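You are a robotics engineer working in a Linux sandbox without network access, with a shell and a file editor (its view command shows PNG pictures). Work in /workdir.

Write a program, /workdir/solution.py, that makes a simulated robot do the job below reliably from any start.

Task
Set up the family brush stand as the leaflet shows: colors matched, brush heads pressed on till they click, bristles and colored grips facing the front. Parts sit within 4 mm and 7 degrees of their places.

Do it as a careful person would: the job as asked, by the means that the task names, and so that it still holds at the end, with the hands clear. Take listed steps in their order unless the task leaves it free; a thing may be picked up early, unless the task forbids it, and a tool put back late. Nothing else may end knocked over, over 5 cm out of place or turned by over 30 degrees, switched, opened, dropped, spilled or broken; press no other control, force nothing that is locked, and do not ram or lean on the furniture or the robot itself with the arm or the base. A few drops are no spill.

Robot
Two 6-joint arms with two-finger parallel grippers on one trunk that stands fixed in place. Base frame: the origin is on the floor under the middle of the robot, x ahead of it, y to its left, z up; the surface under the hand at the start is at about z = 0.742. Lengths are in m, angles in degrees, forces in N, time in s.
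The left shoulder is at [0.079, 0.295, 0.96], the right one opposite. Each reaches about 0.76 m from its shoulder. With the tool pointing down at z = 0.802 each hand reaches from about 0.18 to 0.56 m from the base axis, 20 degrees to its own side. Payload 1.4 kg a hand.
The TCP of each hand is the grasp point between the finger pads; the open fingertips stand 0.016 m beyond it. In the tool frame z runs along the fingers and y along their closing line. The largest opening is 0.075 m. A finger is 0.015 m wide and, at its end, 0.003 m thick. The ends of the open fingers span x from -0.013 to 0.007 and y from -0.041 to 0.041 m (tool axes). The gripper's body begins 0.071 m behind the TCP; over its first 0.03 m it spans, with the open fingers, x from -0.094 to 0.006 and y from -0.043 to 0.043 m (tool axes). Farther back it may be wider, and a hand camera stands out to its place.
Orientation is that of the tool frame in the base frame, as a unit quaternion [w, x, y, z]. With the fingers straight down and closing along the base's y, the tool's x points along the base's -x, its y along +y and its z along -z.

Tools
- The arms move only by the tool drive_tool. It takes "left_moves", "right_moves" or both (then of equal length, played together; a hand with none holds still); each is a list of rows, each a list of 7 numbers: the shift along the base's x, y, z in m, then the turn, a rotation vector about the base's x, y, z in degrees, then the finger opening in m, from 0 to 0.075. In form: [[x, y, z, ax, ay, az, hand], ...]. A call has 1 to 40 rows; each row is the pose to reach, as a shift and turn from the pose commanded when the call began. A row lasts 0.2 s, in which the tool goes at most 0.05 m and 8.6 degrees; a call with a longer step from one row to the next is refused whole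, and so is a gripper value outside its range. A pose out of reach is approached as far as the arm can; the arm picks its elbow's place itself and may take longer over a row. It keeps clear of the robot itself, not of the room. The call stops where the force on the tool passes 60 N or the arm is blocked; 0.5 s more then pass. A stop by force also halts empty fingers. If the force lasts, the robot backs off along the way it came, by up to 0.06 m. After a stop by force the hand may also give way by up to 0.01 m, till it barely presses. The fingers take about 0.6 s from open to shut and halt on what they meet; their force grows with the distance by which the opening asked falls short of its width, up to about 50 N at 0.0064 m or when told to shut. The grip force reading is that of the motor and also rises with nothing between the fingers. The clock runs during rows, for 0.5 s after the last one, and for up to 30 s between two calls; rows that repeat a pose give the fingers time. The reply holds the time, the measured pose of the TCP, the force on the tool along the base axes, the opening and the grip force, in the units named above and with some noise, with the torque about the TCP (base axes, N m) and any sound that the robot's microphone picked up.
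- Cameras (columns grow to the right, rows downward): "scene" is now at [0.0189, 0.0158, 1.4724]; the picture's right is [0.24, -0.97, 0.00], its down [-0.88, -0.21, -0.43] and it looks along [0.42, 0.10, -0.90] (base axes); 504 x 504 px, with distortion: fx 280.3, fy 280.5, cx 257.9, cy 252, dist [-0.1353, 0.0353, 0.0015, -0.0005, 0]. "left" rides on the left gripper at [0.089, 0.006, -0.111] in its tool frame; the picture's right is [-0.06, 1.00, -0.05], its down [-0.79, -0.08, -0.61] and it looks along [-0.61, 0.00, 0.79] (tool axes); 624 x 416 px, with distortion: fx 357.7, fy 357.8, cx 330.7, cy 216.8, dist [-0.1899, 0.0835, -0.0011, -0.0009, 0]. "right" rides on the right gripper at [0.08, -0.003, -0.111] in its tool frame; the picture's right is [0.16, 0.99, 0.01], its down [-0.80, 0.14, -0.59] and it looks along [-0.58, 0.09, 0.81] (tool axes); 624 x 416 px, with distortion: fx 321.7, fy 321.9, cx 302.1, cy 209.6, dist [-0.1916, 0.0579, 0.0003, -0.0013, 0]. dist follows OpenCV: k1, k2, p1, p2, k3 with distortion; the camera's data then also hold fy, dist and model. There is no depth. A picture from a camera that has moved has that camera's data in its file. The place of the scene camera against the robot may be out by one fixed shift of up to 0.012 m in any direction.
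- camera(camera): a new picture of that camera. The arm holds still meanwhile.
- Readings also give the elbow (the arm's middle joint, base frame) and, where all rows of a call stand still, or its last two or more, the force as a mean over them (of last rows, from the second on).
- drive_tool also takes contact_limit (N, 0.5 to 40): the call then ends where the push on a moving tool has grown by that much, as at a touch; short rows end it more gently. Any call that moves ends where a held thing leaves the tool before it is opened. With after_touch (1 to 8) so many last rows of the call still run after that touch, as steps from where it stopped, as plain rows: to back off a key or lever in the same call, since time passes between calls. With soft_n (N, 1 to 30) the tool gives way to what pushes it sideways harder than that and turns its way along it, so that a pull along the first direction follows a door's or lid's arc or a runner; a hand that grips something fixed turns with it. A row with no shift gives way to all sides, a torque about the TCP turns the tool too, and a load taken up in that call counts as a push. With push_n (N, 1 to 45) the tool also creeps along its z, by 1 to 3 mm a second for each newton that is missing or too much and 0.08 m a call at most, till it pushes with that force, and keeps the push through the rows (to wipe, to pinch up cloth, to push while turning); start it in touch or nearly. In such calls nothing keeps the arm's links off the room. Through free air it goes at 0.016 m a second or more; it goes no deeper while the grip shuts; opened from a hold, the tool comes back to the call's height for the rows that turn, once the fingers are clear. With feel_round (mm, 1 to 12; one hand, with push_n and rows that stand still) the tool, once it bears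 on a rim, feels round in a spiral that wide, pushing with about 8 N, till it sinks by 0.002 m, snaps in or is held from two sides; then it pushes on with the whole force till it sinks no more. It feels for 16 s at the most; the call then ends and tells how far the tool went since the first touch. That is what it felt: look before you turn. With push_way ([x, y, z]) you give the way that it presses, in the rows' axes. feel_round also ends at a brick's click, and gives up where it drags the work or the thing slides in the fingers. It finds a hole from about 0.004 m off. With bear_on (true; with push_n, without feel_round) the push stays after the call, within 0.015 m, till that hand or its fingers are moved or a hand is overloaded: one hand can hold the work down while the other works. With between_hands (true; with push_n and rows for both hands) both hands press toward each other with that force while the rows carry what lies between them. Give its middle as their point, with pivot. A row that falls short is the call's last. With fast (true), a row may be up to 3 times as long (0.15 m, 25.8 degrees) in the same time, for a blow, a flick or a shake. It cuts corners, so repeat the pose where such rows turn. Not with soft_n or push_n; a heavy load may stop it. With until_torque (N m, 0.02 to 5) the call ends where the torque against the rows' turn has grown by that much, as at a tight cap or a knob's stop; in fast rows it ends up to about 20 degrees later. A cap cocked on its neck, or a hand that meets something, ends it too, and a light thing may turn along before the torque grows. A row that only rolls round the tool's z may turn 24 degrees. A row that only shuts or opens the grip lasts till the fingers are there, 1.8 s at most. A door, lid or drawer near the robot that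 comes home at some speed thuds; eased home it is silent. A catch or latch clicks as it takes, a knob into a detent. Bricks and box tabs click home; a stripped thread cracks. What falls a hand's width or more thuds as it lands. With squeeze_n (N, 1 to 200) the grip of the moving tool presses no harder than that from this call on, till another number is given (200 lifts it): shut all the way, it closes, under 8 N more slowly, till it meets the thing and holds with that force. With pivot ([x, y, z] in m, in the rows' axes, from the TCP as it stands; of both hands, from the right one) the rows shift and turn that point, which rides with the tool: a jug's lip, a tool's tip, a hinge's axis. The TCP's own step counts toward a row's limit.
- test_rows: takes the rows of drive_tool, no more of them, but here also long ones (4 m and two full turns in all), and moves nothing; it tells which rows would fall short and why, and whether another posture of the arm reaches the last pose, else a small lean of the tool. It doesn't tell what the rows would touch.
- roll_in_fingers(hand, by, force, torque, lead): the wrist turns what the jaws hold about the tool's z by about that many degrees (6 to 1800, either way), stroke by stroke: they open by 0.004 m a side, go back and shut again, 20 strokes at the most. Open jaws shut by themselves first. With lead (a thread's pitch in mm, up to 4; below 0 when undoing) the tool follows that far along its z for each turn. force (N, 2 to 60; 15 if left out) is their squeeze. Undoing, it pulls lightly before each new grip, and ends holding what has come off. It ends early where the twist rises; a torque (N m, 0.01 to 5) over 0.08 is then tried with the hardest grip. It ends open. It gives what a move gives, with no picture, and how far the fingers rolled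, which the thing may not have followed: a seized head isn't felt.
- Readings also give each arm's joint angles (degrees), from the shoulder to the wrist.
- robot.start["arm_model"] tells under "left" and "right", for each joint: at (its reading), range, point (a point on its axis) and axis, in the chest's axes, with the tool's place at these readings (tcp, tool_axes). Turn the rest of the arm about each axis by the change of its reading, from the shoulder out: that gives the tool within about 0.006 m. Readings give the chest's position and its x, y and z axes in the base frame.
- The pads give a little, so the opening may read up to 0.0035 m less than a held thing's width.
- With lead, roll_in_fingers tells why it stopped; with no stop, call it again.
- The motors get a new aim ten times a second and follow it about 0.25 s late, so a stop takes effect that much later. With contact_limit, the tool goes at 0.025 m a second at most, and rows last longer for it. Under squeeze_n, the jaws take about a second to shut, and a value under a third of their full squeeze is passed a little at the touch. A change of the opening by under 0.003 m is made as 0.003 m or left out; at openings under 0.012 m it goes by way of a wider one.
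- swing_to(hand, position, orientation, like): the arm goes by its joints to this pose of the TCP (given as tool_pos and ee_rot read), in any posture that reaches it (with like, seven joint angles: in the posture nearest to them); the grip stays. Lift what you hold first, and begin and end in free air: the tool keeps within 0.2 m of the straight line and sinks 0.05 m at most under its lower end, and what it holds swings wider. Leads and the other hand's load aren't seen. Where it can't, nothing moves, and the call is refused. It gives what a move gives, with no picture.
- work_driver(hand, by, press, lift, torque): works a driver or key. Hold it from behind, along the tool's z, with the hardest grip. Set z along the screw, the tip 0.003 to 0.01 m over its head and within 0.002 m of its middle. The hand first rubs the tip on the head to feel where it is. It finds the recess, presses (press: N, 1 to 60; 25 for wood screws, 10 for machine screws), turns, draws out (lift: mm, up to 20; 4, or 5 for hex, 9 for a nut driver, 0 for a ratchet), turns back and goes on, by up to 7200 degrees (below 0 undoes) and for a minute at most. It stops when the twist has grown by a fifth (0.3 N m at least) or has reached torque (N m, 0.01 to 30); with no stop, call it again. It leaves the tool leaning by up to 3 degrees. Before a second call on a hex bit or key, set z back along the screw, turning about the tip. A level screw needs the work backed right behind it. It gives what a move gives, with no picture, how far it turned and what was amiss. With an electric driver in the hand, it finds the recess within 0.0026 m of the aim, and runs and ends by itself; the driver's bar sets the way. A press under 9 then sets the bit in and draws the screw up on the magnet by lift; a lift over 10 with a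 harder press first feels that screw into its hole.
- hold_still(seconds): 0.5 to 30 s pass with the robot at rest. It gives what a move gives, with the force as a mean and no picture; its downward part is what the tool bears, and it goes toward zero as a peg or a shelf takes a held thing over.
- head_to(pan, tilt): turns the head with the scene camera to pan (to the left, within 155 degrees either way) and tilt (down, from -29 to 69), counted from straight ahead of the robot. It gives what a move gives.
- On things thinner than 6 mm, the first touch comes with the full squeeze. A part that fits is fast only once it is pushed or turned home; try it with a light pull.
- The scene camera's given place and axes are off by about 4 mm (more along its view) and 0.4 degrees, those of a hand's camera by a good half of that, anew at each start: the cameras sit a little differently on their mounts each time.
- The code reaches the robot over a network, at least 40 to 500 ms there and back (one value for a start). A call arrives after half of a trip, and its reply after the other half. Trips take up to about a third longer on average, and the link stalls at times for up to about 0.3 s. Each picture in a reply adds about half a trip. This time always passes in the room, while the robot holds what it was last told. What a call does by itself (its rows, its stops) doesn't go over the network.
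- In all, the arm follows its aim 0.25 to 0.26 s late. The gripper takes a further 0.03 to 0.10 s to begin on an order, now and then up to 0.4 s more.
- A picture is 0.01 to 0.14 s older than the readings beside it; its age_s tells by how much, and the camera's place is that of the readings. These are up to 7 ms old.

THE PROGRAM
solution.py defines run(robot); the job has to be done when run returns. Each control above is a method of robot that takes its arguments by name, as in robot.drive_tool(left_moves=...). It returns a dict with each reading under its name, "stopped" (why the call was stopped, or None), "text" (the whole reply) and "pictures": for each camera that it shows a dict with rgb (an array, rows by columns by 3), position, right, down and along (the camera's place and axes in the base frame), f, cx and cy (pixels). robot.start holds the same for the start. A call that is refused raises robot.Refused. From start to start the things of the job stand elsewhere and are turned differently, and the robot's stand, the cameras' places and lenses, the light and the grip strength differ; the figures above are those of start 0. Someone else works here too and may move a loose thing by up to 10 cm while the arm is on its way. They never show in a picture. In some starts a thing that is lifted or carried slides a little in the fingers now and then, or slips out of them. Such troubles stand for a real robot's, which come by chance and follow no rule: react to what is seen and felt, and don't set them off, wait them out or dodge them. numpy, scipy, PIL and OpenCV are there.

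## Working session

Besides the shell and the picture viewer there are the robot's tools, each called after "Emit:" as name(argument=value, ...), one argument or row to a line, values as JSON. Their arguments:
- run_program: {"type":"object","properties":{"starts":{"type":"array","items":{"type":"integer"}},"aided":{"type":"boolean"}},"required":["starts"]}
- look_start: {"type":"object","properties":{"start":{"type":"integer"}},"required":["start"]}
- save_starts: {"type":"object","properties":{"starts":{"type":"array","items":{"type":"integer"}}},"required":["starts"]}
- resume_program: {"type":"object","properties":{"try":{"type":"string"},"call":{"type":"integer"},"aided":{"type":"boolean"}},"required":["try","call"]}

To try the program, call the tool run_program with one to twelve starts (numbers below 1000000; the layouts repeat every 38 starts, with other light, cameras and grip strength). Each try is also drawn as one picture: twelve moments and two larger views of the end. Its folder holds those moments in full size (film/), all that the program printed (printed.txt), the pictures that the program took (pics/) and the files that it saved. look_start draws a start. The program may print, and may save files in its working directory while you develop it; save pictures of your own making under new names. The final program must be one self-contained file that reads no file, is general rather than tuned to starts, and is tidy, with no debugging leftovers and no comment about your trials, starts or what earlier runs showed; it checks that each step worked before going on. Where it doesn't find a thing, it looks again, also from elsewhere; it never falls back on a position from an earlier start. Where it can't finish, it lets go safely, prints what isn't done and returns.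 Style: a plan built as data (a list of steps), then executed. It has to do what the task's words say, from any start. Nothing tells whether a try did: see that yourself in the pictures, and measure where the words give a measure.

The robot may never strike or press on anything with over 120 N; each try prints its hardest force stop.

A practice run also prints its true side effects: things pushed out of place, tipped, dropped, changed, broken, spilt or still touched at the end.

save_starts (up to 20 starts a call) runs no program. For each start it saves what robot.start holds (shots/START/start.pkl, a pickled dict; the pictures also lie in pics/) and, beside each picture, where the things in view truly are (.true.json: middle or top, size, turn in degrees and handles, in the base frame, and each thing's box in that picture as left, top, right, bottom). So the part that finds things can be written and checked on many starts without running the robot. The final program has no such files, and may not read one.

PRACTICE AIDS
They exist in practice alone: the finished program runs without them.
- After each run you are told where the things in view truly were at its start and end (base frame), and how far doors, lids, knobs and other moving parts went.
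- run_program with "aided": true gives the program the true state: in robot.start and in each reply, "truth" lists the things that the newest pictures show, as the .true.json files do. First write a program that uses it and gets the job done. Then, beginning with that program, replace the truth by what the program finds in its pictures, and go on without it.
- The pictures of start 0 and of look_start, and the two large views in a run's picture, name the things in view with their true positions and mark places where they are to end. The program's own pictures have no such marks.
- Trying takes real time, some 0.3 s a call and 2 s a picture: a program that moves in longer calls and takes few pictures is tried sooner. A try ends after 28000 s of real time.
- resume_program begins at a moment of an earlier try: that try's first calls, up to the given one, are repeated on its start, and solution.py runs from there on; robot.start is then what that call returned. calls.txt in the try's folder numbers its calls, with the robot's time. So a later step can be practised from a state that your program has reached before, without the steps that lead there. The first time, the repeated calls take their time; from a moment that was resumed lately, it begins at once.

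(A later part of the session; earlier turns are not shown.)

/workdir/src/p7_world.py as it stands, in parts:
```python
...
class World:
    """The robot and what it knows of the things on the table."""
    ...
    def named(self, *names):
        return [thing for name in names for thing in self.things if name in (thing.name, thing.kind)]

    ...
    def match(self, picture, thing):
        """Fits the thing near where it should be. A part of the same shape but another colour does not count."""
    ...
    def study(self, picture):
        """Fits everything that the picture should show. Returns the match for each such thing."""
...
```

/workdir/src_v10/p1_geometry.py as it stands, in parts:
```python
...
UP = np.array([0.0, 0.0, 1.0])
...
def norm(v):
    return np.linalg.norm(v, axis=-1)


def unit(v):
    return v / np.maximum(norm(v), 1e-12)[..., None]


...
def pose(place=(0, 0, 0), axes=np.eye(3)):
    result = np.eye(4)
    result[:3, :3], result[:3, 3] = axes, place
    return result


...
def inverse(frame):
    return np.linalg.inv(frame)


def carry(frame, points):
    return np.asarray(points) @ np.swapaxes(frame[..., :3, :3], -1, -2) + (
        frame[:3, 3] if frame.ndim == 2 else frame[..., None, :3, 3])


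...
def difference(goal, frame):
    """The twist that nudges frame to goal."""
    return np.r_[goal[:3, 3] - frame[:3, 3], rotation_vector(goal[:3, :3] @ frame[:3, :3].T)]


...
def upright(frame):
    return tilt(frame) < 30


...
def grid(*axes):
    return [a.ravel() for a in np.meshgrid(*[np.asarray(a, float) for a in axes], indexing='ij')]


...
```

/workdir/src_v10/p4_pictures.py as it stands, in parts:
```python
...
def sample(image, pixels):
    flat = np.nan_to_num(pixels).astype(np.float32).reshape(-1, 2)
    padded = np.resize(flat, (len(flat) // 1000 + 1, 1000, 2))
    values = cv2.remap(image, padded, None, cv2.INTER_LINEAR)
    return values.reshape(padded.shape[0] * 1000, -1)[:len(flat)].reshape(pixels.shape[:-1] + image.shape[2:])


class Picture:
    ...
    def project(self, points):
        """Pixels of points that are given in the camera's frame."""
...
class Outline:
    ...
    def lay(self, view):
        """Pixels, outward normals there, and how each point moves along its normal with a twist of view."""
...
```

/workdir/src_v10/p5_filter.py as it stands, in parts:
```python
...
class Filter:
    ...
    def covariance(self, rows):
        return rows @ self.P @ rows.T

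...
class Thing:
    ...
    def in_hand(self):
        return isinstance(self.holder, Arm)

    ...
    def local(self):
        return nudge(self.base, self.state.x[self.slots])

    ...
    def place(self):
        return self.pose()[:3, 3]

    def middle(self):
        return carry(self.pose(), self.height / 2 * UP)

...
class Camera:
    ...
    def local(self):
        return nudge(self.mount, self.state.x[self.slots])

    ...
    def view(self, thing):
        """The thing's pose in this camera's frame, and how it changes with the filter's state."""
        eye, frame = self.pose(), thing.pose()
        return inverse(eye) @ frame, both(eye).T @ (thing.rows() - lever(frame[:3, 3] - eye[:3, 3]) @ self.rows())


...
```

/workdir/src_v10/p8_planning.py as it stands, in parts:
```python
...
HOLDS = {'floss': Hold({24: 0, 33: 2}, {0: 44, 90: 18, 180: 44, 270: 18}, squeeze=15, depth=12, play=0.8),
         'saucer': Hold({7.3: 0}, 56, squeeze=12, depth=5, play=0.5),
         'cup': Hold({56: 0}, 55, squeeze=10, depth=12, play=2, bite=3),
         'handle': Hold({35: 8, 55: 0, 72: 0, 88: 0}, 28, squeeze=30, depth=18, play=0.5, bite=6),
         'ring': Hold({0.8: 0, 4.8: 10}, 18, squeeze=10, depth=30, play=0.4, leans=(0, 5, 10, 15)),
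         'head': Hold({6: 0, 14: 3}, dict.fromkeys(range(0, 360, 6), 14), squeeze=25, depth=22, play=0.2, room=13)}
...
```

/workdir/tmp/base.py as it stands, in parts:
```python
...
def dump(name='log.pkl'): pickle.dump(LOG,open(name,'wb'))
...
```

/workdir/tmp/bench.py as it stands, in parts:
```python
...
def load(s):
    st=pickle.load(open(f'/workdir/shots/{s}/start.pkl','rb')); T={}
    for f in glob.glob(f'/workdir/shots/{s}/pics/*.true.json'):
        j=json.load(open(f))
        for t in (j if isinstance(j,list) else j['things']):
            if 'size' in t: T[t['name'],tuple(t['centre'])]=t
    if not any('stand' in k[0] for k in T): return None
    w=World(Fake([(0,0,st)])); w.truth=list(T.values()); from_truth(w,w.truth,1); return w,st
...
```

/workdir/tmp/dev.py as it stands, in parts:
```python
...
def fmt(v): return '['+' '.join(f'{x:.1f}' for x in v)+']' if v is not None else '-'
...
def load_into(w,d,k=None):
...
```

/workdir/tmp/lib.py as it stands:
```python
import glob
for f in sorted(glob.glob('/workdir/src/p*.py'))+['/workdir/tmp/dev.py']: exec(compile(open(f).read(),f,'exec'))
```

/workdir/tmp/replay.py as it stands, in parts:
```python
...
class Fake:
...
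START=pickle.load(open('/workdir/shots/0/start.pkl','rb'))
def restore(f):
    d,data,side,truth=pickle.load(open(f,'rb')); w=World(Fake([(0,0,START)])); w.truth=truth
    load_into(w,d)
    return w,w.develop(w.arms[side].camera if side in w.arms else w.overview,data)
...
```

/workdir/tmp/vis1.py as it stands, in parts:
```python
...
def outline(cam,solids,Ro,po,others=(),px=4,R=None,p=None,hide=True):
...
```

View /workdir/tmp/a.png

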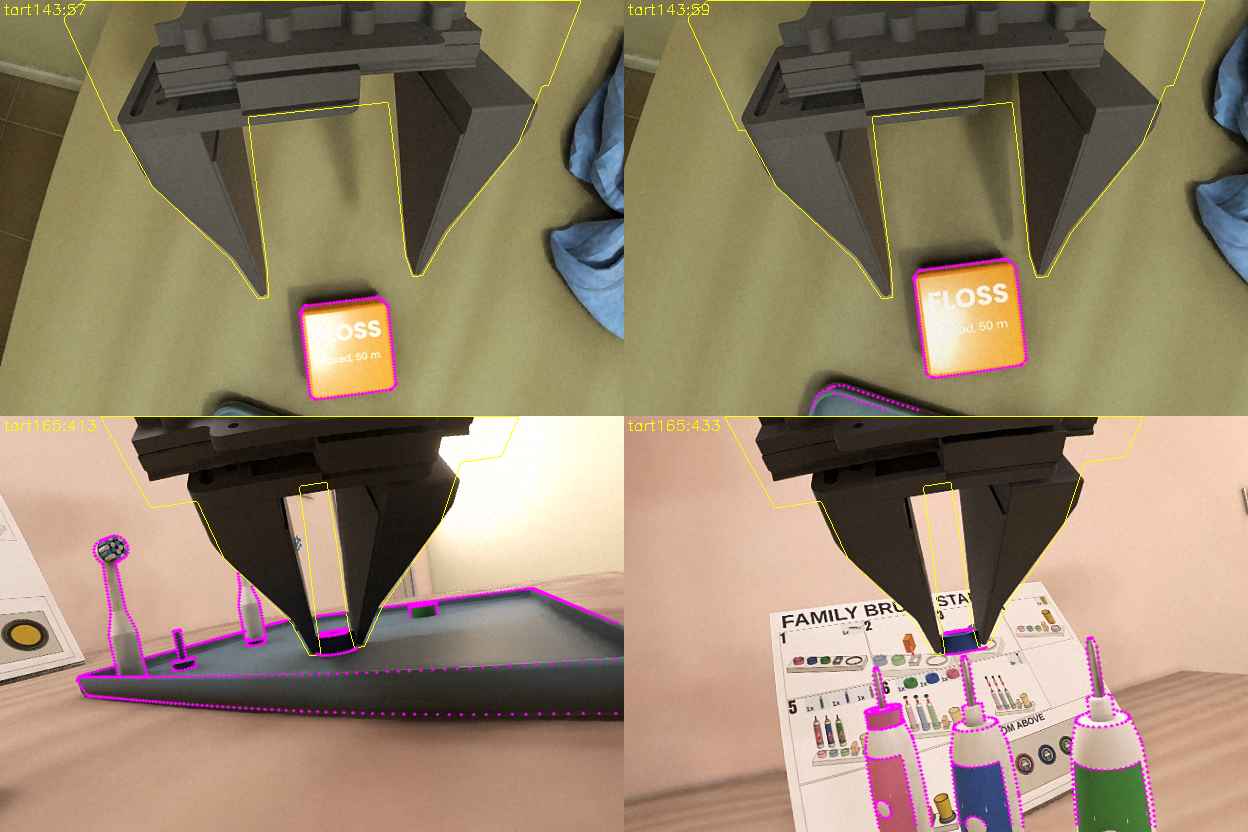

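```bash
cd /workdir && cat src/p5_filter.py
```

```text
# ---------------------------------------------------------------- estimation

class Filter:
    """A Kalman filter over everything that is not known exactly."""

    def __init__(self):
        self.x, self.P = np.zeros(0), np.zeros((0, 0))

    def add(self, sigmas, means=0.0):
        slots = len(self.x) + np.arange(len(sigmas))
        self.x, self.P = np.pad(self.x, (0, len(slots))), np.pad(self.P, (0, len(slots)))
        self.x[slots] = means
        self.loosen(slots, sigmas)
        return slots

    def loosen(self, slots, sigmas):
        self.P[slots, slots] += np.square(sigmas)

    def fade(self, slots, sigmas, keep=0.0):
        """Keeps only that share of what is known about the slots."""
        self.x[slots] *= keep
        self.P[slots] *= keep
        self.P[:, slots] *= keep
        self.loosen(slots, np.multiply(sigmas, np.sqrt(1 - keep ** 2)))

    def pick(self, slots, weights=None):
        rows = np.zeros((len(slots) if weights is None else len(weights), len(self.x)))
        rows[:, slots] = np.eye(len(slots)) if weights is None else weights
        return rows

    def recast(self, slots, rows):
        """Lets the slots stand for the error of rows @ x from now on."""
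        mapping = np.eye(len(self.x))
        mapping[slots] = rows
        self.x[slots], self.P = 0, mapping @ self.P @ mapping.T

    def covariance(self, rows):
        return rows @ self.P @ rows.T

    def update(self, rows, information, pull):
        """Takes in a measurement of rows @ x, given as its information matrix and vector."""
        link = self.P @ rows.T
        gain = link @ np.linalg.inv(np.eye(len(rows)) + information @ rows @ link)
        self.x = self.x + gain @ pull
        self.P = self.P - gain @ information @ link.T
        self.P = (self.P + self.P.T) / 2

    def tell(self, rows, errors, sigmas):
        weights = 1 / np.square(sigmas)
        self.update(rows, np.diag(weights), weights * errors)


class Thing:
    """A thing of the job. Its pose is kept against its holder: a hand, another thing, or none."""

    def __init__(self, state, kind, colour=None):
        self.state, self.kind, self.colour = state, kind, colour
        self.name, self.slots = ' '.join(filter(None, (colour, kind))), state.add(np.zeros(6))
        self.set_shape(shape(kind, colour))
        self.base, self.holder, self.known, self.seen, self.missed = None, None, False, 0, 0
        self.votes, self.readings, self.failures = np.zeros(len(ROUND)), 0, []

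    def set_shape(self, solids):
        self.solids, self.bodies = solids, [solid for solid in solids if isinstance(solid, Solid)]
        corners = np.vstack([carry(solid.at, [solid.low, solid.high]) for solid in self.bodies])
        self.radius, self.height = np.abs(corners[:, :2]).max(), corners[:, 2].max()

    def put(self, frame, sigmas):
        self.base, self.holder, self.known, self.seen, self.missed = frame, None, True, 0, 0
        self.votes, self.readings = 0 * self.votes, 0
        self.state.fade(self.slots, sigmas)

    def in_hand(self):
        return isinstance(self.holder, Arm)

    def seated(self):
        return isinstance(self.holder, Thing)

    def located(self):
        return self.known and (not self.seated() or self.holder.located())

    def pass_to(self, holder):
        """From now on the thing moves with this holder."""
        frame, rows = self.pose(), self.rows()
        if holder:
            origin = holder.pose()
            rows = both(origin).T @ (rows - lever(frame[:3, 3] - origin[:3, 3]) @ holder.rows())
            frame = inverse(origin) @ frame
        self.state.recast(self.slots, rows)
        if self.in_hand():
            self.holder.held = None
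        self.base, self.holder = frame, holder
        if self.in_hand():
            holder.held = self

    def local(self):
        return nudge(self.base, self.state.x[self.slots])

    def pose(self):
        return self.holder.pose() @ self.local() if self.holder else self.local()

    def rows(self):
        """How the pose changes with the filter's state."""
        if not self.holder:
            return self.state.pick(self.slots)
        tool = self.holder.pose()
        return (self.state.pick(self.slots, both(tool))
                + lever(tool[:3, :3] @ self.local()[:3, 3]) @ self.holder.rows())

    def place(self):
        return self.pose()[:3, 3]

    def middle(self):
        return carry(self.pose(), self.height / 2 * UP)

    def turn_row(self):
        return self.pose()[:3, 2] @ self.rows()[None, 3:]

    def doubt(self):
        """How uncertain the thing's turn about its own axis is."""
        return np.sqrt(self.state.covariance(self.turn_row())[0, 0])

    def loosen(self, sigmas):
        """Allows for a move of that size along and about its holder's axes."""
        self.state.loosen(self.slots, sigmas)

    def let_slide(self, sigmas, drop, swing):
        """Swings the thing between the pads, and allows for a slip of that size and for a drop straight down."""
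        moves, down = lever(self.local()[:3, 3] - PADS), self.holder.pose()[2, :3] * [1, 0, 1]
        spread = np.c_[moves * sigmas, np.r_[drop * down, 0, 0, 0]]
        self.state.P[np.ix_(self.slots, self.slots)] += spread @ spread.T
        self.base = nudge(self.base, swing * moves[:, 4])

    def face(self, angle, sigma):
        """Turns the thing's frame about its axis, and forgets what was known of its turn."""
        self.base = self.base @ turn(2, angle)
        axis = np.r_[0, 0, 0, 100 * self.local()[:3, 2]]
        self.state.P[np.ix_(self.slots, self.slots)] += np.outer(axis, axis)
        self.state.tell(self.turn_row(), [0], [sigma])


class Camera:
    """A camera on a hand, or the scene camera if arm is None."""

    def __init__(self, state, name, data, arm=None):
        self.state, self.name, self.arm = state, name, arm
        given, self.scope = Picture(data, self).given, data['cy'] / data['fy']
        self.mount = inverse(arm.read) @ given if arm else given
        self.floor = np.array([5e-4, 5e-4, 4e-3, 0.15, 0.15, 0.15]) * (1 if arm else 3)
        self.slots = state.add([1.8, 1.8, 2.4, 0.2, 0.2, 0.2] if arm else [8, 8, 8, 0.6, 0.6, 0.6])
        self.shake = [0.15, 0.15, 0.15, 0.04, 0.04, 0.04] if arm else [1, 1, 1, 0.1, 0.1, 0.1]
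        self.jitter, self.finger_views = state.add(self.shake), 0

    def receive(self, data):
        picture = Picture(data, self)
        self.state.fade(self.jitter, self.shake)
        if self.arm:
            self.arm.note(picture.given @ inverse(self.mount))
        else:
            self.mount = picture.given
        return picture

    def block_fingers(self, picture):
        for corners in self.finger_pieces():
            pixels = picture.project(carry(inverse(self.local()), corners))
            cv2.fillConvexPoly(picture.blocked, cv2.convexHull(np.round(pixels).astype(np.int32)), 1)
        picture.blocked, picture.maps = cv2.dilate(picture.blocked, np.ones((5, 5))), {}

    def finger_pieces(self):
        half = self.arm.gap / 2
        for side in (1, -1):
            for piece in zip(FINGER, FINGER[1:]):
                yield np.array([(x, side * (half + y), z) for z, back, thick in piece
                                for x in (FINGER_FRONT, back) for y in (0, thick)])
        yield np.array([(x, y, z) for x in (8, -90) for y in (-half - 24, half + 24, 42, -42) for z in (-69, -95)])

    def local(self):
        return nudge(self.mount, self.state.x[self.slots])

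    def pose(self):
        frame = self.arm.pose() @ self.local() if self.arm else self.local()
        return frame @ nudge(np.eye(4), self.state.x[self.jitter])

    def rows(self):
        shaken = self.state.pick(self.jitter, both(self.pose()))
        if not self.arm:
            return shaken + self.state.pick(self.slots)
        tool = self.arm.pose()
        return (shaken + self.state.pick(self.slots, both(tool))
                + lever(tool[:3, :3] @ self.local()[:3, 3]) @ self.arm.rows())

    def view(self, thing):
        """The thing's pose in this camera's frame, and how it changes with the filter's state."""
        eye, frame = self.pose(), thing.pose()
        return inverse(eye) @ frame, both(eye).T @ (thing.rows() - lever(frame[:3, 3] - eye[:3, 3]) @ self.rows())


class Match:
    """The fit of a thing's outline to a picture, starting from a view with a covariance.

    least is the merit that a good fit needs, or a pair of them: after a narrow and after a wide search.
    """

    def __init__(self, picture, solids, view, covariance, screens, least, vagueness=1):
        self.start, self.view, self.good = view, view, False
        self.quality = self.surprise = self.score = self.share = self.merit = 0.0
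        outline = Outline(picture, solids, view, screens)
        self.count = len(outline)
        if self.count < 14:
            return
        distance = norm(view[:3, 3])
        floor = picture.camera.floor * np.r_[[distance] * 3, 1, 1, 1] * vagueness
        swell = np.hypot(0.2, 0.06 * picture.focal[0] / distance)
        twist = outline.search(view, covariance + np.diag(floor ** 2))
        least = np.interp(outline.spread, [1.5, 5], np.broadcast_to(least, 2))
        for reach in (3, 2, 1.5):
            if reach > 1.5:
                outline = Outline(picture, solids, nudge(view, twist), screens)
            if len(outline) < 14:
                return
            pixels, normals, slopes = outline.lay(nudge(view, twist))
            offsets, found = picture.edges(pixels, normals, reach)
            wanted = offsets + slopes @ twist
            for _ in range(4):
                errors = wanted - slopes @ twist
                weights = found / (1 + (errors / (0.3 * reach)) ** 2) ** 1.5 / (0.1 + 0.002 * len(outline))
                # All edges of one outline may lie a little too far out or in together.
                common = slopes.T @ weights / (weights.sum() + 1 / swell ** 2)
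                information = slopes.T @ (weights[:, None] * (slopes - common))
                softening = np.linalg.inv(np.eye(6) + information * floor ** 2)
                self.information = softening @ information
                self.pull = softening @ (slopes - common).T @ (weights * wanted)
                scaled = np.linalg.solve(np.eye(6) + self.information @ covariance, self.pull)
                twist = covariance @ scaled + floor ** 2 * scaled
        self.view, self.surprise, self.count = nudge(view, twist), twist @ scaled, len(outline)
        self.quality = np.mean(found & (np.abs(wanted - slopes @ twist) < 0.7))
        self.score = outline.scores(self.view, np.zeros((1, 6)), 0)[0]
        self.outline, self.share, self.merit = outline, len(outline) / outline.whole, self.score + self.quality
        self.good = bool(self.quality > 0.42 and self.merit > least and self.surprise < 30)
```

```bash
cd /workdir && sed -n 170,390p src/p8_planning.py
```

```text
        if chosen.any():
            self.costs[chosen] = (self.tightness(world, frame, stations[:, chosen], chosen)
                                  + self.awkwardness(angles[:, chosen]) + self.blindness(world, frame, tools[chosen]))
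        self.costs += list(hold.heights.values()) + ((pitch - 20) / 50) ** 2
        if thing.kind == 'head':    # the fingers hide a head that lies in line with them
            self.costs += np.interp(pitch, [0, 20], [2.5, 0])
        if not upright(frame):      # both fingertips have to stay over the table
            self.costs += (tools[..., 2, 1] * self.openings / 2) ** 2
        self.rolling = (thing.kind == 'head') * np.interp(np.abs(wrap(azimuth + 90, 180)), *zip(*ROLL_COSTS.items()))
        for failure in thing.failures:
            self.costs += 6 * (norm(norm(tools[..., :3, :3] - failure[:3, :3])) < 0.45)

    def tightness(self, world, frame, stations, chosen):
        """The cost of coming near other things, or of pinching one of them too."""
        thing, balls, gaps = self.thing, hand_balls(self.arm), self.openings[chosen]
        tips, body = (balls[:, 2] > -5) & (balls[:, 4] != 0), balls[balls[:, 4] == 0]
        roots = balls[~tips & (balls[:, 4] != 0)]
        floor = frame[2, 3] if upright(frame) else world.table() + world.support(frame[:3, 3])
        rooms = [arm_clearance(world, self.arm, station, balls[~tips], gaps, thing) for station in stations]
        rooms += [clearance(world, stations[0], balls[tips], gaps - less, thing, floor + 5.5) + less / 8
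                  for less in np.outer([0, 0.5, 1], gaps - self.widths[chosen])]
        rooms += [2.5 * (clearance(world, stations[0], roots, self.widths[chosen], thing, floor + 5.5) - 1.5)]
        rooms += [(solid.distance(carry(self.grasps[chosen], body[:, :3])) - body[:, 3]).min(1) + 3
                  for solid in thing.bodies]
        room = np.min(rooms, 0)
        return np.where(room > 0.5, 60 / np.clip(room, 0.5, 16) ** 1.5, np.inf)

    @staticmethod
    def awkwardness(angles):
        """The cost of joints near their ends, of a stretched arm and of a bent wrist."""
        stretch, bend = np.maximum(65 - angles[..., 2].min(0), 0) / 15, (angles[0, :, 4] - 90) / 55
        return 6 / joint_margin(angles).min(0) + stretch ** 2 + bend ** 2 + bend ** 4 + (angles[0, :, 5] / 90) ** 2

    def blindness(self, world, frame, tools):
        """The cost of holding the thing so that the camera does not see it, or what is under it."""
        camera = self.arm.camera
        below = carry(inverse(tools @ camera.local()) @ frame, [-HOLDS[self.thing.kind].depth * UP])[:, 0]
        sight = np.linspace([*camera.local()[:3, 3], 0, 0], [0, 0, FINGER[0, 0], 0, 0], 10)[2:-2]
        hidden = 1 - clearance(world, tools, sight, 0, self.thing, frame[2, 3] + 20) / 10
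        return 5 * np.clip((-below[:, 1] / below[:, 2] - camera.scope) / 0.2, 0, 1) + 6 * np.clip(hidden, 0, 1)

    def best(self, costs):
        return self.pick(np.unravel_index(costs.argmin(), costs.shape))

    def pick(self, index):
        return Grasp(self.arm, self.grasps[index], self.widths[index], self.backs[index], self.openings[index])


class Grasp:
    """The tool's pose in the thing's frame, the thing's width, and the length and opening of the approach."""

    def __init__(self, arm, tool, width, back, opening):
        self.arm, self.tool, self.width, self.back, self.opening = arm, tool, width, back, opening


class Transfers:
    """The best ways to carry a thing between two poses, one for each turn that it may be left with."""

    def __init__(self, thing, here, there):
        self.here, self.turns = here, here.azimuths
        self.costs, self.picks = np.full(len(self.turns), np.inf), {}
        for k in np.nonzero(here.widths[:, 0, 0] == here.widths[0, 0, 0])[0]:
            arrival = np.roll(there.costs + there.rolling, -k, 0)
            for lean in HOLDS[thing.kind].leans:
                skip = lean // PITCHES[1]
                costs = here.costs[:, :len(PITCHES) - skip] + arrival[:, skip:] + 0.9 * lean
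                if costs.min() < self.costs[k]:
                    self.costs[k], self.picks[k] = costs.min(), (np.unravel_index(costs.argmin(), costs.shape), lean)

    def pick(self, k):
        """The grasp, and the thing's pose against its goal at the end."""
        index, lean = self.picks[k]
        azimuth = self.turns[index[0]]
        return self.here.pick(index), turn(2, azimuth + self.turns[k]) @ turn(1, -lean) @ turn(2, -azimuth)


def turning_cost(thing, angles):
    left = np.abs(wrap(angles, SYMMETRY[thing.kind])) if thing.kind in SYMMETRY else 0 * angles
    return np.where(left > 1, np.inf if thing.kind == 'floss' else 3.5 + left / 25, 0)


def inland(world, points):
    """How far each point lies inside the area that the trays and the stand span, where the table is sure to be."""
    corners = [carry(thing.pose(), thing.bodies[-1].high * np.c_[(*grid([1, -1], [1, -1], [0]),)])[:, :2]
               for thing in world.located() if thing.kind in ('tray', 'stand')]
    hull = cv2.convexHull(np.vstack(corners).astype(np.float32))
    return np.array([cv2.pointPolygonTest(hull, (x, y), True) for x, y, _ in points])


def free_spots(world, thing):
    """Level places with room for the thing; the roomiest come first."""
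    others, spots = [other for other in world.located() if other is not thing], []
    places = np.c_[(*grid(np.arange(200, 650, 15), np.arange(-500, 500, 15), [world.table()]),)]
    for place in places[inland(world, places) > thing.radius + 10]:
        levels = world.support(place + on_round(np.arange(0, 360, 60), thing.radius + 20, 0))
        if not np.ptp(levels) and levels[0] < DECK:
            spot = place + levels[0] * UP
            room = min(solid.distance(carry(inverse(other.pose()), spot + 10 * UP)) for other in others
                       for solid in other.bodies[:-1 if other.kind == 'tray' else None])
            spots += [(room, spot)] * int(room > thing.radius + 20)
    apart = []
    for _, spot in sorted(spots, key=lambda item: -item[0]):
        if all(norm(spot - other) > 65 for other in apart):
            apart.append(spot)
    return apart


def standing_poses(world, thing):
    return [pose(place) @ turn(2, angle) for place in free_spots(world, thing)
            for angle in range(0, 180, 20 if thing.kind == 'floss' else 180)]


def lying_poses(world, thing):
    """Free poses to lay a fallen thing down in, so that it can be taken from another side."""
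    poses, balls = [], thing_balls(thing, np.eye(4))
    for place in [] if upright(thing.pose()) else free_spots(world, thing):
        for frame in pose(place) @ turn(2, np.arange(0, 360, 45)) @ lying(thing):
            points = carry(frame, balls[:, :3])
            if (not np.ptp(world.support(points)) and inland(world, points).min() > 15
                    and clearance(world, frame, balls, 0, thing, place[2] + 5.5) > 8):
                poses.append(frame)
    return poses[::len(poses) // 60 + 1]


class Stop:
    """A pose of a thing on its way. onward is the cost of the rest of the way, for each turn that it may have there."""

    def __init__(self, world, thing, frame, lift=LIFT):
        self.thing, self.frame, self.onward = thing, frame, np.inf
        self.grasps = {(arm, reverse): Grasps(world, arm, thing, frame, lift, reverse)
                       for arm in world.arms.values() for reverse in {False, not upright(frame)}}

    def ways(self, stops):
        """For each stop and way to hold the thing: the costs by its turn here and the added turn, and the transfers."""
        for stop in stops:
            for key in self.grasps.keys() & stop.grasps.keys():
                if max(self.grasps[key].costs.min(), stop.grasps[key].costs.min(), np.min(stop.onward)) < np.inf:
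                    transfers = Transfers(self.thing, self.grasps[key], stop.grasps[key])
                    turns = np.arange(len(transfers.turns))
                    yield transfers.costs + stop.onward.take(turns[:, None] + turns, mode='wrap'), transfers, stop


def plan_carry(world, thing, goal):
    """How to carry the thing toward goal: the grasp, the ending, and the spot to set it down at first, if any."""
    start, end = Stop(world, thing, thing.pose()), Stop(world, thing, goal, HOLDS[thing.kind].depth + HOVER)
    end.onward = turning_cost(thing, np.array(list(HOLDS[thing.kind].widths)))
    # A head has to stand somewhere first, to be turned the right way.
    stops = [end] if upright(start.frame) or thing.kind != 'head' else []
    options = list(start.ways(stops))
    for poses, following in ((standing_poses, [end]), (lying_poses, stops)):
        if min((costs[0].min() for costs, _, _ in options), default=np.inf) > (16 if poses is standing_poses else 45):
            added = [Stop(world, thing, frame) for frame in poses(world, thing)]
            for stop in added:
                for costs, _, _ in stop.ways(following):
                    stop.onward = np.minimum(stop.onward, costs.min(1) + 5)
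            stops += added
            options += start.ways(added)
    costs, transfers, stop = min(options, key=lambda option: option[0][0].min(), default=([[np.inf]], None, None))
    if np.min(costs[0]) == np.inf:
        raise HemmedIn(f'neither hand can bring the {thing.name} to its place')
    return *transfers.pick(costs[0].argmin()), None if stop is end else stop.frame


def plan_stroke(world, thing, angle):
    """The best grasp to turn a thing in its place toward angle, and how far it can turn it."""
    way, best = int(np.sign(angle)), (0, None, 0)
    for arm in world.arms.values():
        grasps = Grasps(world, arm, thing, thing.pose(), 3)
        costs, step = grasps.costs, grasps.azimuths[1]
        for count in range(1, int(abs(angle) / step) + 2):
            costs = np.maximum(costs, np.roll(grasps.costs, -way * count, 0))
            amount = min(count * step, abs(angle))
            worth = 1 / np.ceil(abs(angle) / amount) / ((costs + grasps.rolling).min() + 4)
            if worth > best[0]:
                best = (worth, grasps.best(costs + grasps.rolling), way * amount)
    if not best[1]:
        raise Trouble(f'neither hand can turn the {thing.name}')
    return best[1:]


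def plan_draw(world, ring):
    """For a ring that is too hemmed in to be gripped: how to hook it, and the shift that frees it."""
    start, middle = ring.pose(), np.array([[0, 0, ring.height / 2, ring.radius, 0]])
    arm = min(world.arms.values(), key=lambda arm: norm(ring.place() - shoulder(arm.side)))
    options = [(min(Grasps(world, either, ring, start, LIFT).costs.min() for either in (arm, arm.other)), None, None)]
    if options[0][0] > 12:
        hooks = Grasps(world, arm, ring, start, LIFT, hold=HOOK)
        for way in on_round(*grid(np.arange(0, 360, 15), [14, 28], [0])):
            frames = shift(*np.linspace(0, way, 6).T) @ start
            rooms = clearance(world, frames, middle, 0, ring, start[2, 3] + 3)
            if rooms.min() > min(rooms[0] - 0.5, 3):
                costs = np.maximum(hooks.costs, Grasps(world, arm, ring, frames[-1], LIFT, hold=HOOK).costs)
                costs += ((PITCHES[:, None] - 40) / 4) ** 2
                grip = Grasps(world, arm, ring, frames[-1], LIFT).costs.min()
                options.append((5 + costs.min() / 3 + norm(way) / 30 + grip, hooks.best(costs), way))
    return min(options, key=lambda option: option[0])[1:]


def leaning(thing, angle):
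    """The pose of a held thing that leans away from the hand, against the point under it."""
    frame = nudge(np.eye(4), np.r_[0, 0, 0, angle * unit(np.cross(UP, thing.local()[2, :3]))])
    balls = thing_balls(thing, frame)
    return shift(*-balls[:, :2].mean(0), (balls[:, 3] - balls[:, 2]).max()) @ frame


def plan_rest(world, thing, grasp, origin):
    """Where to set a held thing down: upright on the nearest free spot, back where it was, or else leaning."""
    arm, places = grasp.arm, sorted(free_spots(world, thing), key=lambda place: norm(place - thing.place()))
    standing = [(pose(place) @ turn(2, np.arange(0, 360, 10)), 3) for place in places]
    tilted = [(spots @ leaning(thing, angle), least) for angle in range(15, 91, 15) for spots, least in standing]
    for spots, least in standing + [(origin[None], -1)] + tilted:
        tools = spots @ inverse(thing.local())
        margin = np.min([joint_margin(arm.solve(shift(z=up) @ tools)) for up in (0, LIFT)], 0)
        merit = np.minimum(margin, arm_clearance(world, arm, shift(z=8) @ tools, hand_balls(arm), grasp.opening))
        if merit.max() > least:
            return spots[(merit + 0.01 * margin).argmax()]
    return origin
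```

```bash
cd /workdir/tmp && cat > z1.py <<'E'
from replay import *
ims=[]
d='/workdir/runs/063_start165'
for n in (406,413,415,417,433,473):
    w,p=restore(f'{d}/s{n:03d}.pkl'); t=w.named('blue ring')[0]; l0=t.local(); ms=w.study(p); m=ms[t]
    S=8; c=p.project(carry(m.view,[0,0,3])).astype(int); R=38
    im=cv2.resize(p.rgb[c[1]-R:c[1]+R,c[0]-R:c[0]+R,::-1].astype(np.uint8),None,fx=S,fy=S,interpolation=cv2.INTER_CUBIC)
    im=(255*(im/255)**0.6).astype(np.uint8)
    for u in m.outline.lay(m.view)[0]: cv2.circle(im,tuple(int(k) for k in (u-c+R+.5)*S),1,(255,0,255),-1)
    ims.append(cv2.resize(im[::-1,::-1],(460,460)))
    rows=p.camera.view(t)[1]
    print(n,fmt(l0[:3,3]),fmt(t.local()[:3,3]),fmt(t.local()[:3,2]),'match',fmt(difference(m.view,m.start)),'sig',np.sqrt(np.diag(w.state.covariance(rows))),'eye',fmt(inverse(m.view)[:3,3]),p.camera.arm.gap)
cv2.imwrite('a.png',np.vstack([np.hstack(ims[:3]),np.hstack(ims[3:])]))
E
python3 z1.py; grep -n "def lay" -B32 -A12 ../src/p4_pictures.py | head -90; grep -n "'ring'" ../src/p3_parts.py; grep -n "PADS\|^FINGER" ../src/p[1-6]*.py
```

```text
406 [468.2 -226.0 742.6] [468.2 -226.0 742.6] [-0.0 0.0 1.0] match [-0.7 -0.6 -0.4 -0.3 -1.8 0.2] sig [0.09 0.08 0.46 1.61 9.11 1.02] eye [-114.7 -77.3 30.8] 33.5
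413 [7.7 -0.0 16.1] [7.4 -0.0 16.0] [-0.8 -0.0 -0.6] match [0.0 0.6 3.9 0.0 -0.2 -0.0] sig [0.22 0.14 0.91 1.76 9.67 0.97] eye [-120.7 -76.2 25.2] 17.4
415 [7.2 -0.0 16.2] [7.7 -0.0 14.2] [-0.8 -0.0 -0.5] match [0.0 0.7 -7.5 5.0 -8.9 0.9] sig [0.3  0.17 1.48 1.13 6.29 0.45] eye [-102.6 -85.6 8.7] 17.4
417 [7.6 0.1 14.3] [7.8 0.1 13.8] [-0.8 -0.0 -0.5] match [0.0 0.1 -5.2 -0.1 -0.4 0.1] sig [0.4  0.15 1.44 1.02 5.92 0.32] eye [-100.5 -88.8 8.6] 17.4
433 [8.7 0.2 12.4] [9.0 0.1 11.7] [-0.8 -0.0 -0.5] match [-0.0 0.1 -8.4 -0.0 0.2 -0.1] sig [0.38 0.14 1.31 0.95 5.69 0.26] eye [-96.5 -85.3 8.7] 17.4
473 [10.3 0.1 9.7] [10.4 0.2 9.4] [-0.8 -0.0 -0.5] match [0.0 0.0 -4.8 0.1 0.3 -0.1] sig [0.33 0.13 1.13 0.94 5.54 0.23] eye [-98.6 -83.7 8.5] 17.4
129-        a, b, c = fine[rows, k - 1], fine[rows, k], fine[rows, k + 1]
130-        found = found + (k - 3) * 0.5 + np.clip(0.25 * (a - c) / np.minimum(a - 2 * b + c, -1e-9), -0.4, 0.4)
131-        return found, peaks[rows, best] & self.shows(pixels + found[:, None] * normals)
132-
133-
134-class Outline:
135-    """The points of a thing's outline that a picture should show."""
136-
137-    def __init__(self, picture, solids, view, screens=(), spacing=3.0, cropped=True):
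138-        """view is the thing's pose in the camera's frame; screens are (solid, pose in that frame)."""
139-        self.picture, eye = picture, inverse(view)[:3, 3]
140-        step = max(spacing * norm(eye) / picture.focal[0], 0.6)
141-        parts = [solid.contour(eye, step) for solid in solids]
142-        rows = np.vstack(parts)
143-        colours = np.concatenate([[solid.colour or ''] * len(part) for solid, part in zip(solids, parts)])
144-        lifted = rows[:, :3] + 0.5 * rows[:, 6:9] + unit(eye - rows[:, :3])
145-        lifted[:, 2] = np.maximum(lifted[:, 2], np.minimum(rows[:, 2], 30) + 0.5 * (rows[:, 8] < -0.1))
146-        keep = np.ones(len(rows), bool)
147-        for solid in solids:
148-            if isinstance(solid, Solid):
149-                keep[keep] = ~solid.hides(lifted[keep], eye)
150-        self.whole = max(keep.sum(), 1)
151-        if cropped:
152-            keep &= picture.shows(picture.project(carry(view, rows[:, :3])))
153-        for solid, frame in screens:
154-            back = inverse(frame)
155-            keep[keep] = ~solid.hides(carry(back @ view, lifted[keep]), back[:3, 3])
156-        self.rows, self.colours = rows[keep], np.where(rows[:, 9] > 0, colours, '')[keep]
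157-
158-    def __len__(self):
159-        return len(self.rows)
160-
161:    def lay(self, view):
162-        """Pixels, outward normals there, and how each point moves along its normal with a twist of view."""
163-        points, project = carry(view, self.rows[:, :3]), self.picture.project
164-        pixels = project(points)
165-        slopes = np.stack([project(points + 0.01 * axis) - pixels for axis in np.eye(3)], -1) / 0.01
166-        along, outward = (np.einsum('nij,nj->ni', slopes, self.rows[:, k:k + 3] @ view[:3, :3].T) for k in (3, 6))
167-        normals = unit(along[:, ::-1] * [1, -1])
168-        normals *= np.where((normals * outward).sum(1) < 0, -1, 1)[:, None]
169-        pulls = np.einsum('ni,nij->nj', normals, slopes)
170-        return pixels, normals, np.c_[pulls, np.cross(points - view[:3, 3], pulls) * RAD]
171-
172-    def scores(self, view, twists, blur, most=110):
173-        """How well edges and colours agree with the outline after each of the twists of view."""
50:    if kind == 'ring':
../src/p1_geometry.py:145:FINGERS_DOWN = turn(1, 180)
../src/p3_parts.py:74:FINGER = np.array([(15, -4.2, 2.8), (-11.6, -28.3, 7.6), (-49, -62, 22), (-69, -70, 23)])
../src/p3_parts.py:75:FINGER_FRONT, PADS = 6.9, 8 * UP
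../src/p4_pictures.py:9:FINGER_TINT = (0.11, -0.12)
../src/p5_filter.py:130:        moves, down = lever(self.local()[:3, 3] - PADS), self.holder.pose()[2, :3] * [1, 0, 1]
```

View /workdir/tmp/a.png

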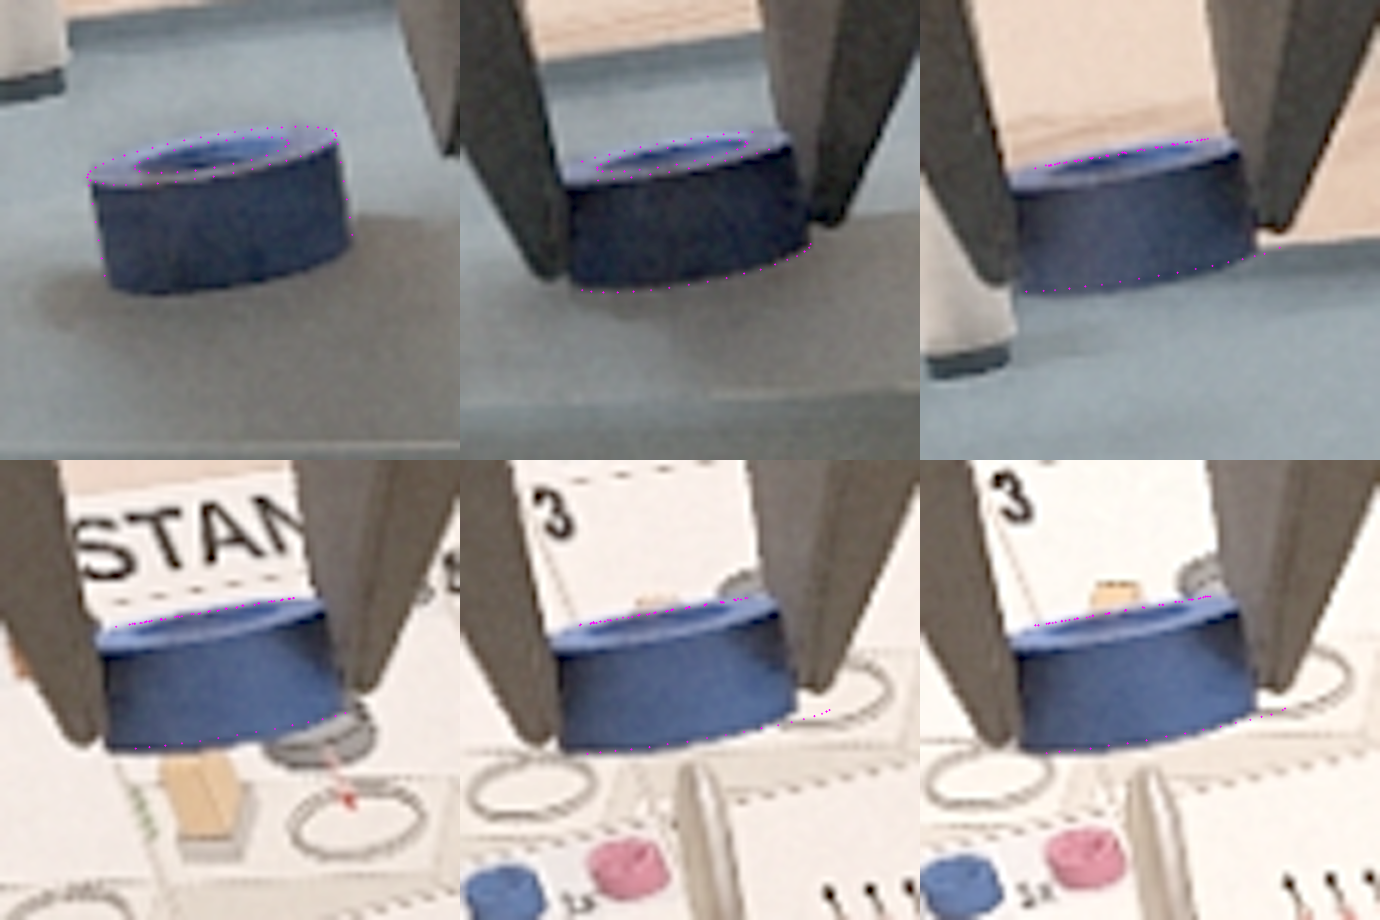

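```bash
cd /workdir/tmp && cat > z2.py <<'E'
from replay import *
import re
from multiprocessing import Pool
def state(f):
    d,data,side,truth=pickle.load(open(f,'rb')); w=World(Fake([(0,0,START)])); load_into(w,d); return w
def one(d):
    L=open(d+'/out.txt').read().splitlines(); out=[]
    for i,l in enumerate(L):
        m=re.match(r' insert (\d+) (\w+ ring|head|\w+ handle|floss|cup|saucer) ',l)
        if not m: continue
        j=i
        while not L[j].strip().startswith('gap'): j-=1
        n0=int(L[j-1].split()[0]); rows=[]
        for k in L[i+1:]:
            if k.startswith(('DONE','TROUBLE',' grasp',' twist','  inspect')): break
            mm=re.match(r'\s+(\d+) [lr] .*est\[(.*?)\] true\[(.*?)\] tilt (\d+)',k)
            if mm:
                e,t=(np.array(x.split(),float) for x in mm.group(2,3)); rows.append((int(mm.group(1)),e,t))
        dep=HOLDS[m.group(2).split()[-1]].depth
        rr=[k for k,r in enumerate(rows[:-1]) if dep<r[1][2]<dep+8]
        if not rr: continue
        n,e,t=rows[rr[-1]]
        try: w0,w1=state(f'{d}/s{n0:03d}.pkl'),state(f'{d}/s{rows[rr[-1]+1][0]:03d}.pkl')
        except Exception as x: continue
        t0=[x for x in w0.things if x.in_hand()]; t1=[x for x in w1.things if x.in_hand()]
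        if not t0 or not t1: continue
        t0,t1=t0[0],t1[0]; a=t1.holder; c=t1.height/2*UP
        los=unit(carry(t1.local(),c)-a.camera.local()[:3,3]); drift=(carry(t1.local(),c)-carry(t0.local(),c))@los
        lw=a.pose()[:3,:3]@los; h=unit(lw[:2]); err=(e[:2]+(t1.middle()-t1.place())[:2]-t[:2])@h
        out.append((t1.kind,d[-12:],n,err,drift*norm(lw[:2])))
    return out
R=sum(Pool(4).map(one,sorted(glob.glob('/workdir/runs/06[23]_*'))),[])
for k in HOLDS:
    A=np.array([r[3:] for r in R if r[0]==k]); print(k,len(A),'err rms %.2f mean %.2f'%(np.sqrt((A[:,0]**2).mean()),A[:,0].mean()),'without drift rms %.2f mean %.2f'%(np.sqrt(((A[:,0]-A[:,1])**2).mean()),(A[:,0]-A[:,1]).mean()),'drift rms %.2f'%np.sqrt((A[:,1]**2).mean()))
    print('   ',*[f'{r[1]}:{r[2]} e{r[3]:.1f} d{r[4]:.1f};' for r in R if r[0]==k and (abs(r[3])>2.5 or abs(r[4])>2)])
E
timeout 500 python3 z2.py
```

```text
floss 23 err rms 0.77 mean -0.12 without drift rms 1.01 mean -0.19 drift rms 0.65
    063_start144:50 e0.3 d2.2;
saucer 23 err rms 0.94 mean 0.12 without drift rms 1.16 mean 0.10 drift rms 0.44
   
cup 23 err rms 1.12 mean 0.57 without drift rms 0.88 mean 0.56 drift rms 0.55
    062_start135:170 e3.4 d1.2; 062_start136:123 e2.6 d0.8;
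handle 73 err rms 0.96 mean 0.24 without drift rms 0.80 mean 0.17 drift rms 0.60
    063_start142:334 e3.4 d1.2; 063_start165:313 e-1.8 d-2.2;
ring 68 err rms 12.26 mean -2.22 without drift rms 12.20 mean -2.22 drift rms 1.00
    062_start127:441 e-100.3 d-0.1; 062_start134:342 e-3.2 d-3.2; 063_start149:301 e-2.7 d-0.2; 063_start165:473 e-9.3 d-6.7;
head 67 err rms 1.98 mean -0.70 without drift rms 1.71 mean -0.19 drift rms 0.98
    062_start130:467 e-3.0 d-3.8; 062_start133:491 e-2.6 d-0.8; 062_start134:676 e-3.8 d0.4; 062_start156:734 e-2.2 d-3.0; 063_start139:661 e-2.7 d0.0; 063_start142:650 e-2.6 d-1.1; 063_start144:981 e6.3 d0.6; 063_start144:1064 e6.4 d0.7; 063_start144:1658 e6.2 d0.5; 063_start147:533 e0.4 d-2.1; 063_start148:446 e-2.9 d-1.0;
```

```bash
cd /workdir/tmp && nproc && cat > z3.py <<'E'
from replay import *
from multiprocessing import Pool
def one(f):
    out=[]
    w,p=restore(f)
    def rl(picture,floss,match):
        facing = unit(inverse(match.view)[:3, 3])[0]
        if not floss.holder and abs(facing) > 0.4 and match.share > 0.95:
            g=np.arange(-21,22); face=np.c_[(*grid([9*np.sign(facing)],g,g+floss.height/2),)]
            px=picture.project(carry(match.view,face))
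            out.append((f[14:],sample(picture.hsv[1].copy(),px).reshape(43,43),sample(picture.rgb.astype(np.float32),px).reshape(43,43,3),norm(match.view[:3,3]),upright(floss.pose())))
    w.read_label=rl
    w.things=[t for t in w.things if t.kind in('floss','tray','cup','handle','stand')]
    if w.named('floss')[0].known and not w.named('floss')[0].holder: w.study(p)
    return out
F=[f for f in sorted(glob.glob('/workdir/runs/06[23]_*/s*.pkl')) if int(f.split('/s')[-1][:-4])<(170 if '143' in f[:27] else 38)]
R=sum(Pool(4).map(one,F),[]); pickle.dump(R,open('faces.pkl','wb')); print(len(F),len(R))
ims=[cv2.resize(r[2][...,::-1].astype(np.uint8),(86,86)) for r in R[::max(1,len(R)//150)]][:160]
while len(ims)%16: ims.append(0*ims[0])
cv2.imwrite('a.png',np.vstack([np.hstack(ims[i:i+16]) for i in range(0,len(ims),16)]))
E
time timeout 560 python3 z3.py; grep -n "def grid" -A3 ../src/p1_geometry.py; grep -n "def sample" -A8 ../src/p*.py; grep -n "'floss'" -A3 ../src/p3_parts.py
```

```text
2
400 91
136:def grid(*axes):
137-    return [a.ravel() for a in np.meshgrid(*[np.asarray(a, float) for a in axes], indexing='ij')]
138-
139-
../src/p4_pictures.py:16:def sample(image, pixels):
../src/p4_pictures.py-17-    flat = np.nan_to_num(pixels).astype(np.float32).reshape(-1, 2)
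../src/p4_pictures.py-18-    padded = np.resize(flat, (len(flat) // 1000 + 1, 1000, 2))
../src/p4_pictures.py-19-    values = cv2.remap(image, padded, None, cv2.INTER_LINEAR)
../src/p4_pictures.py-20-    return values.reshape(padded.shape[0] * 1000, -1)[:len(flat)].reshape(pixels.shape[:-1] + image.shape[2:])
../src/p4_pictures.py-21-
../src/p4_pictures.py-22-
../src/p4_pictures.py-23-class Picture:
../src/p4_pictures.py-24-    """One picture, with its lens and the maps that the outlines are matched against."""
13:SYMMETRY = {'stand': 360, 'leaflet': 360, 'tray': 180, 'floss': 180, 'head': 360, 'handle': 360}
14-SAUCER_FLOOR = 3.7
15-HOLDER = Solid([(13, -2), (17.6, -2), (17.6, 13), (13, 13)])
16-BRUSH = shift(z=67) @ turn(0, 90)
--
61:    height, lean = {'floss': (9, 90), 'cup': (25, 86), 'head': (7, 90)}.get(thing.kind, (thing.radius, 90))
62-    return shift(z=height) @ turn(1, lean) @ shift(z=-thing.height / 2)
63-
64-
real	0m58.529s
user	1m50.537s
sys	0m2.909s
```

View /workdir/tmp/a.png

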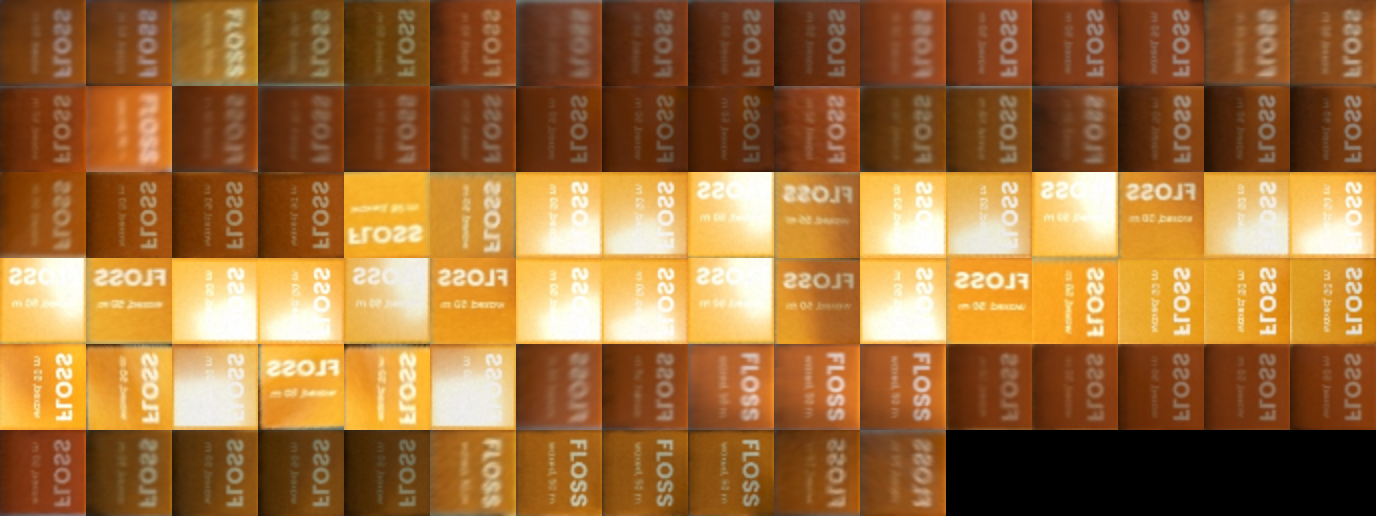

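```bash
cd /workdir/tmp && cat > z4.py <<'E'
import pickle,cv2,numpy as np
R=pickle.load(open('faces.pkl','rb'))
for K in (5,9):
    s=''
    for i,r in enumerate(R):
        b=cv2.morphologyEx(r[1][1:-1,1:-1].astype(np.float32),cv2.MORPH_BLACKHAT,np.ones((K,K)))
        v=np.array([np.rot90(b,k)[6:35,28:34].mean() for k in range(4)])
        o=np.sort(v); s+=f'{v.argmax()}:{1000*(o[-1]-o[-2]):3.0f} '+('\n' if i%16==15 else '')
    print(s,'\n')
E
python3 z4.py
```

```text
0: 74 0: 74 0: 27 0: 61 0: 89 0: 49 0: 22 0: 57 0:100 0:114 0: 40 0:121 0:155 0:157 0: 42 0: 68 
0: 62 0: 19 0: 30 0: 37 0: 46 0: 52 0:115 0:137 0:134 0: 65 0: 54 0: 84 0: 39 0:123 0:151 0:167 
0: 58 0:124 0:133 0:157 1: 66 0: 42 0: 38 0: 79 3: 21 3: 76 0: 22 0: 75 3: 20 3:108 0: 23 0: 66 
3: 21 3: 80 0:  9 0: 72 3: 20 3:117 0: 14 0: 71 3: 20 3:101 0: 19 3:149 0:137 0:192 0:194 0:223 
0:208 0:104 0: 29 3:104 0: 78 0: 14 0: 37 0: 78 0: 87 0:108 0:125 0: 49 0: 70 0:128 0:125 0:122 
0: 94 0: 64 0:132 0:143 0:155 0: 31 0:167 0:186 0:207 0: 47 0: 31  

0:197 0:189 0:111 0:144 0:178 0:116 0: 80 0:140 0:181 0:186 0:142 0:213 0:225 0:207 0:128 0:173 
0:130 0:103 0: 93 0:107 0:124 0:134 0:172 0:153 0:133 0:136 0:139 0:181 0:125 0:222 0:218 0:227 
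0:148 0:173 0:176 0:172 1:189 0:191 0: 61 0: 84 3: 34 3:179 0: 38 0: 84 3: 31 3:202 0: 38 0: 78 
3: 32 3:197 0: 16 0: 82 3: 30 3:218 0: 26 0: 81 3: 29 3:179 0: 31 3:277 0:252 0:255 0:258 0:257 
0:285 0:198 0: 31 3:213 0:224 0: 16 0:106 0:181 0:197 0:217 0:221 0:124 0:141 0:185 0:190 0:183 
0:158 0:173 0:209 0:195 0:189 0:132 0:228 0:230 0:239 0:143 0:108  
```

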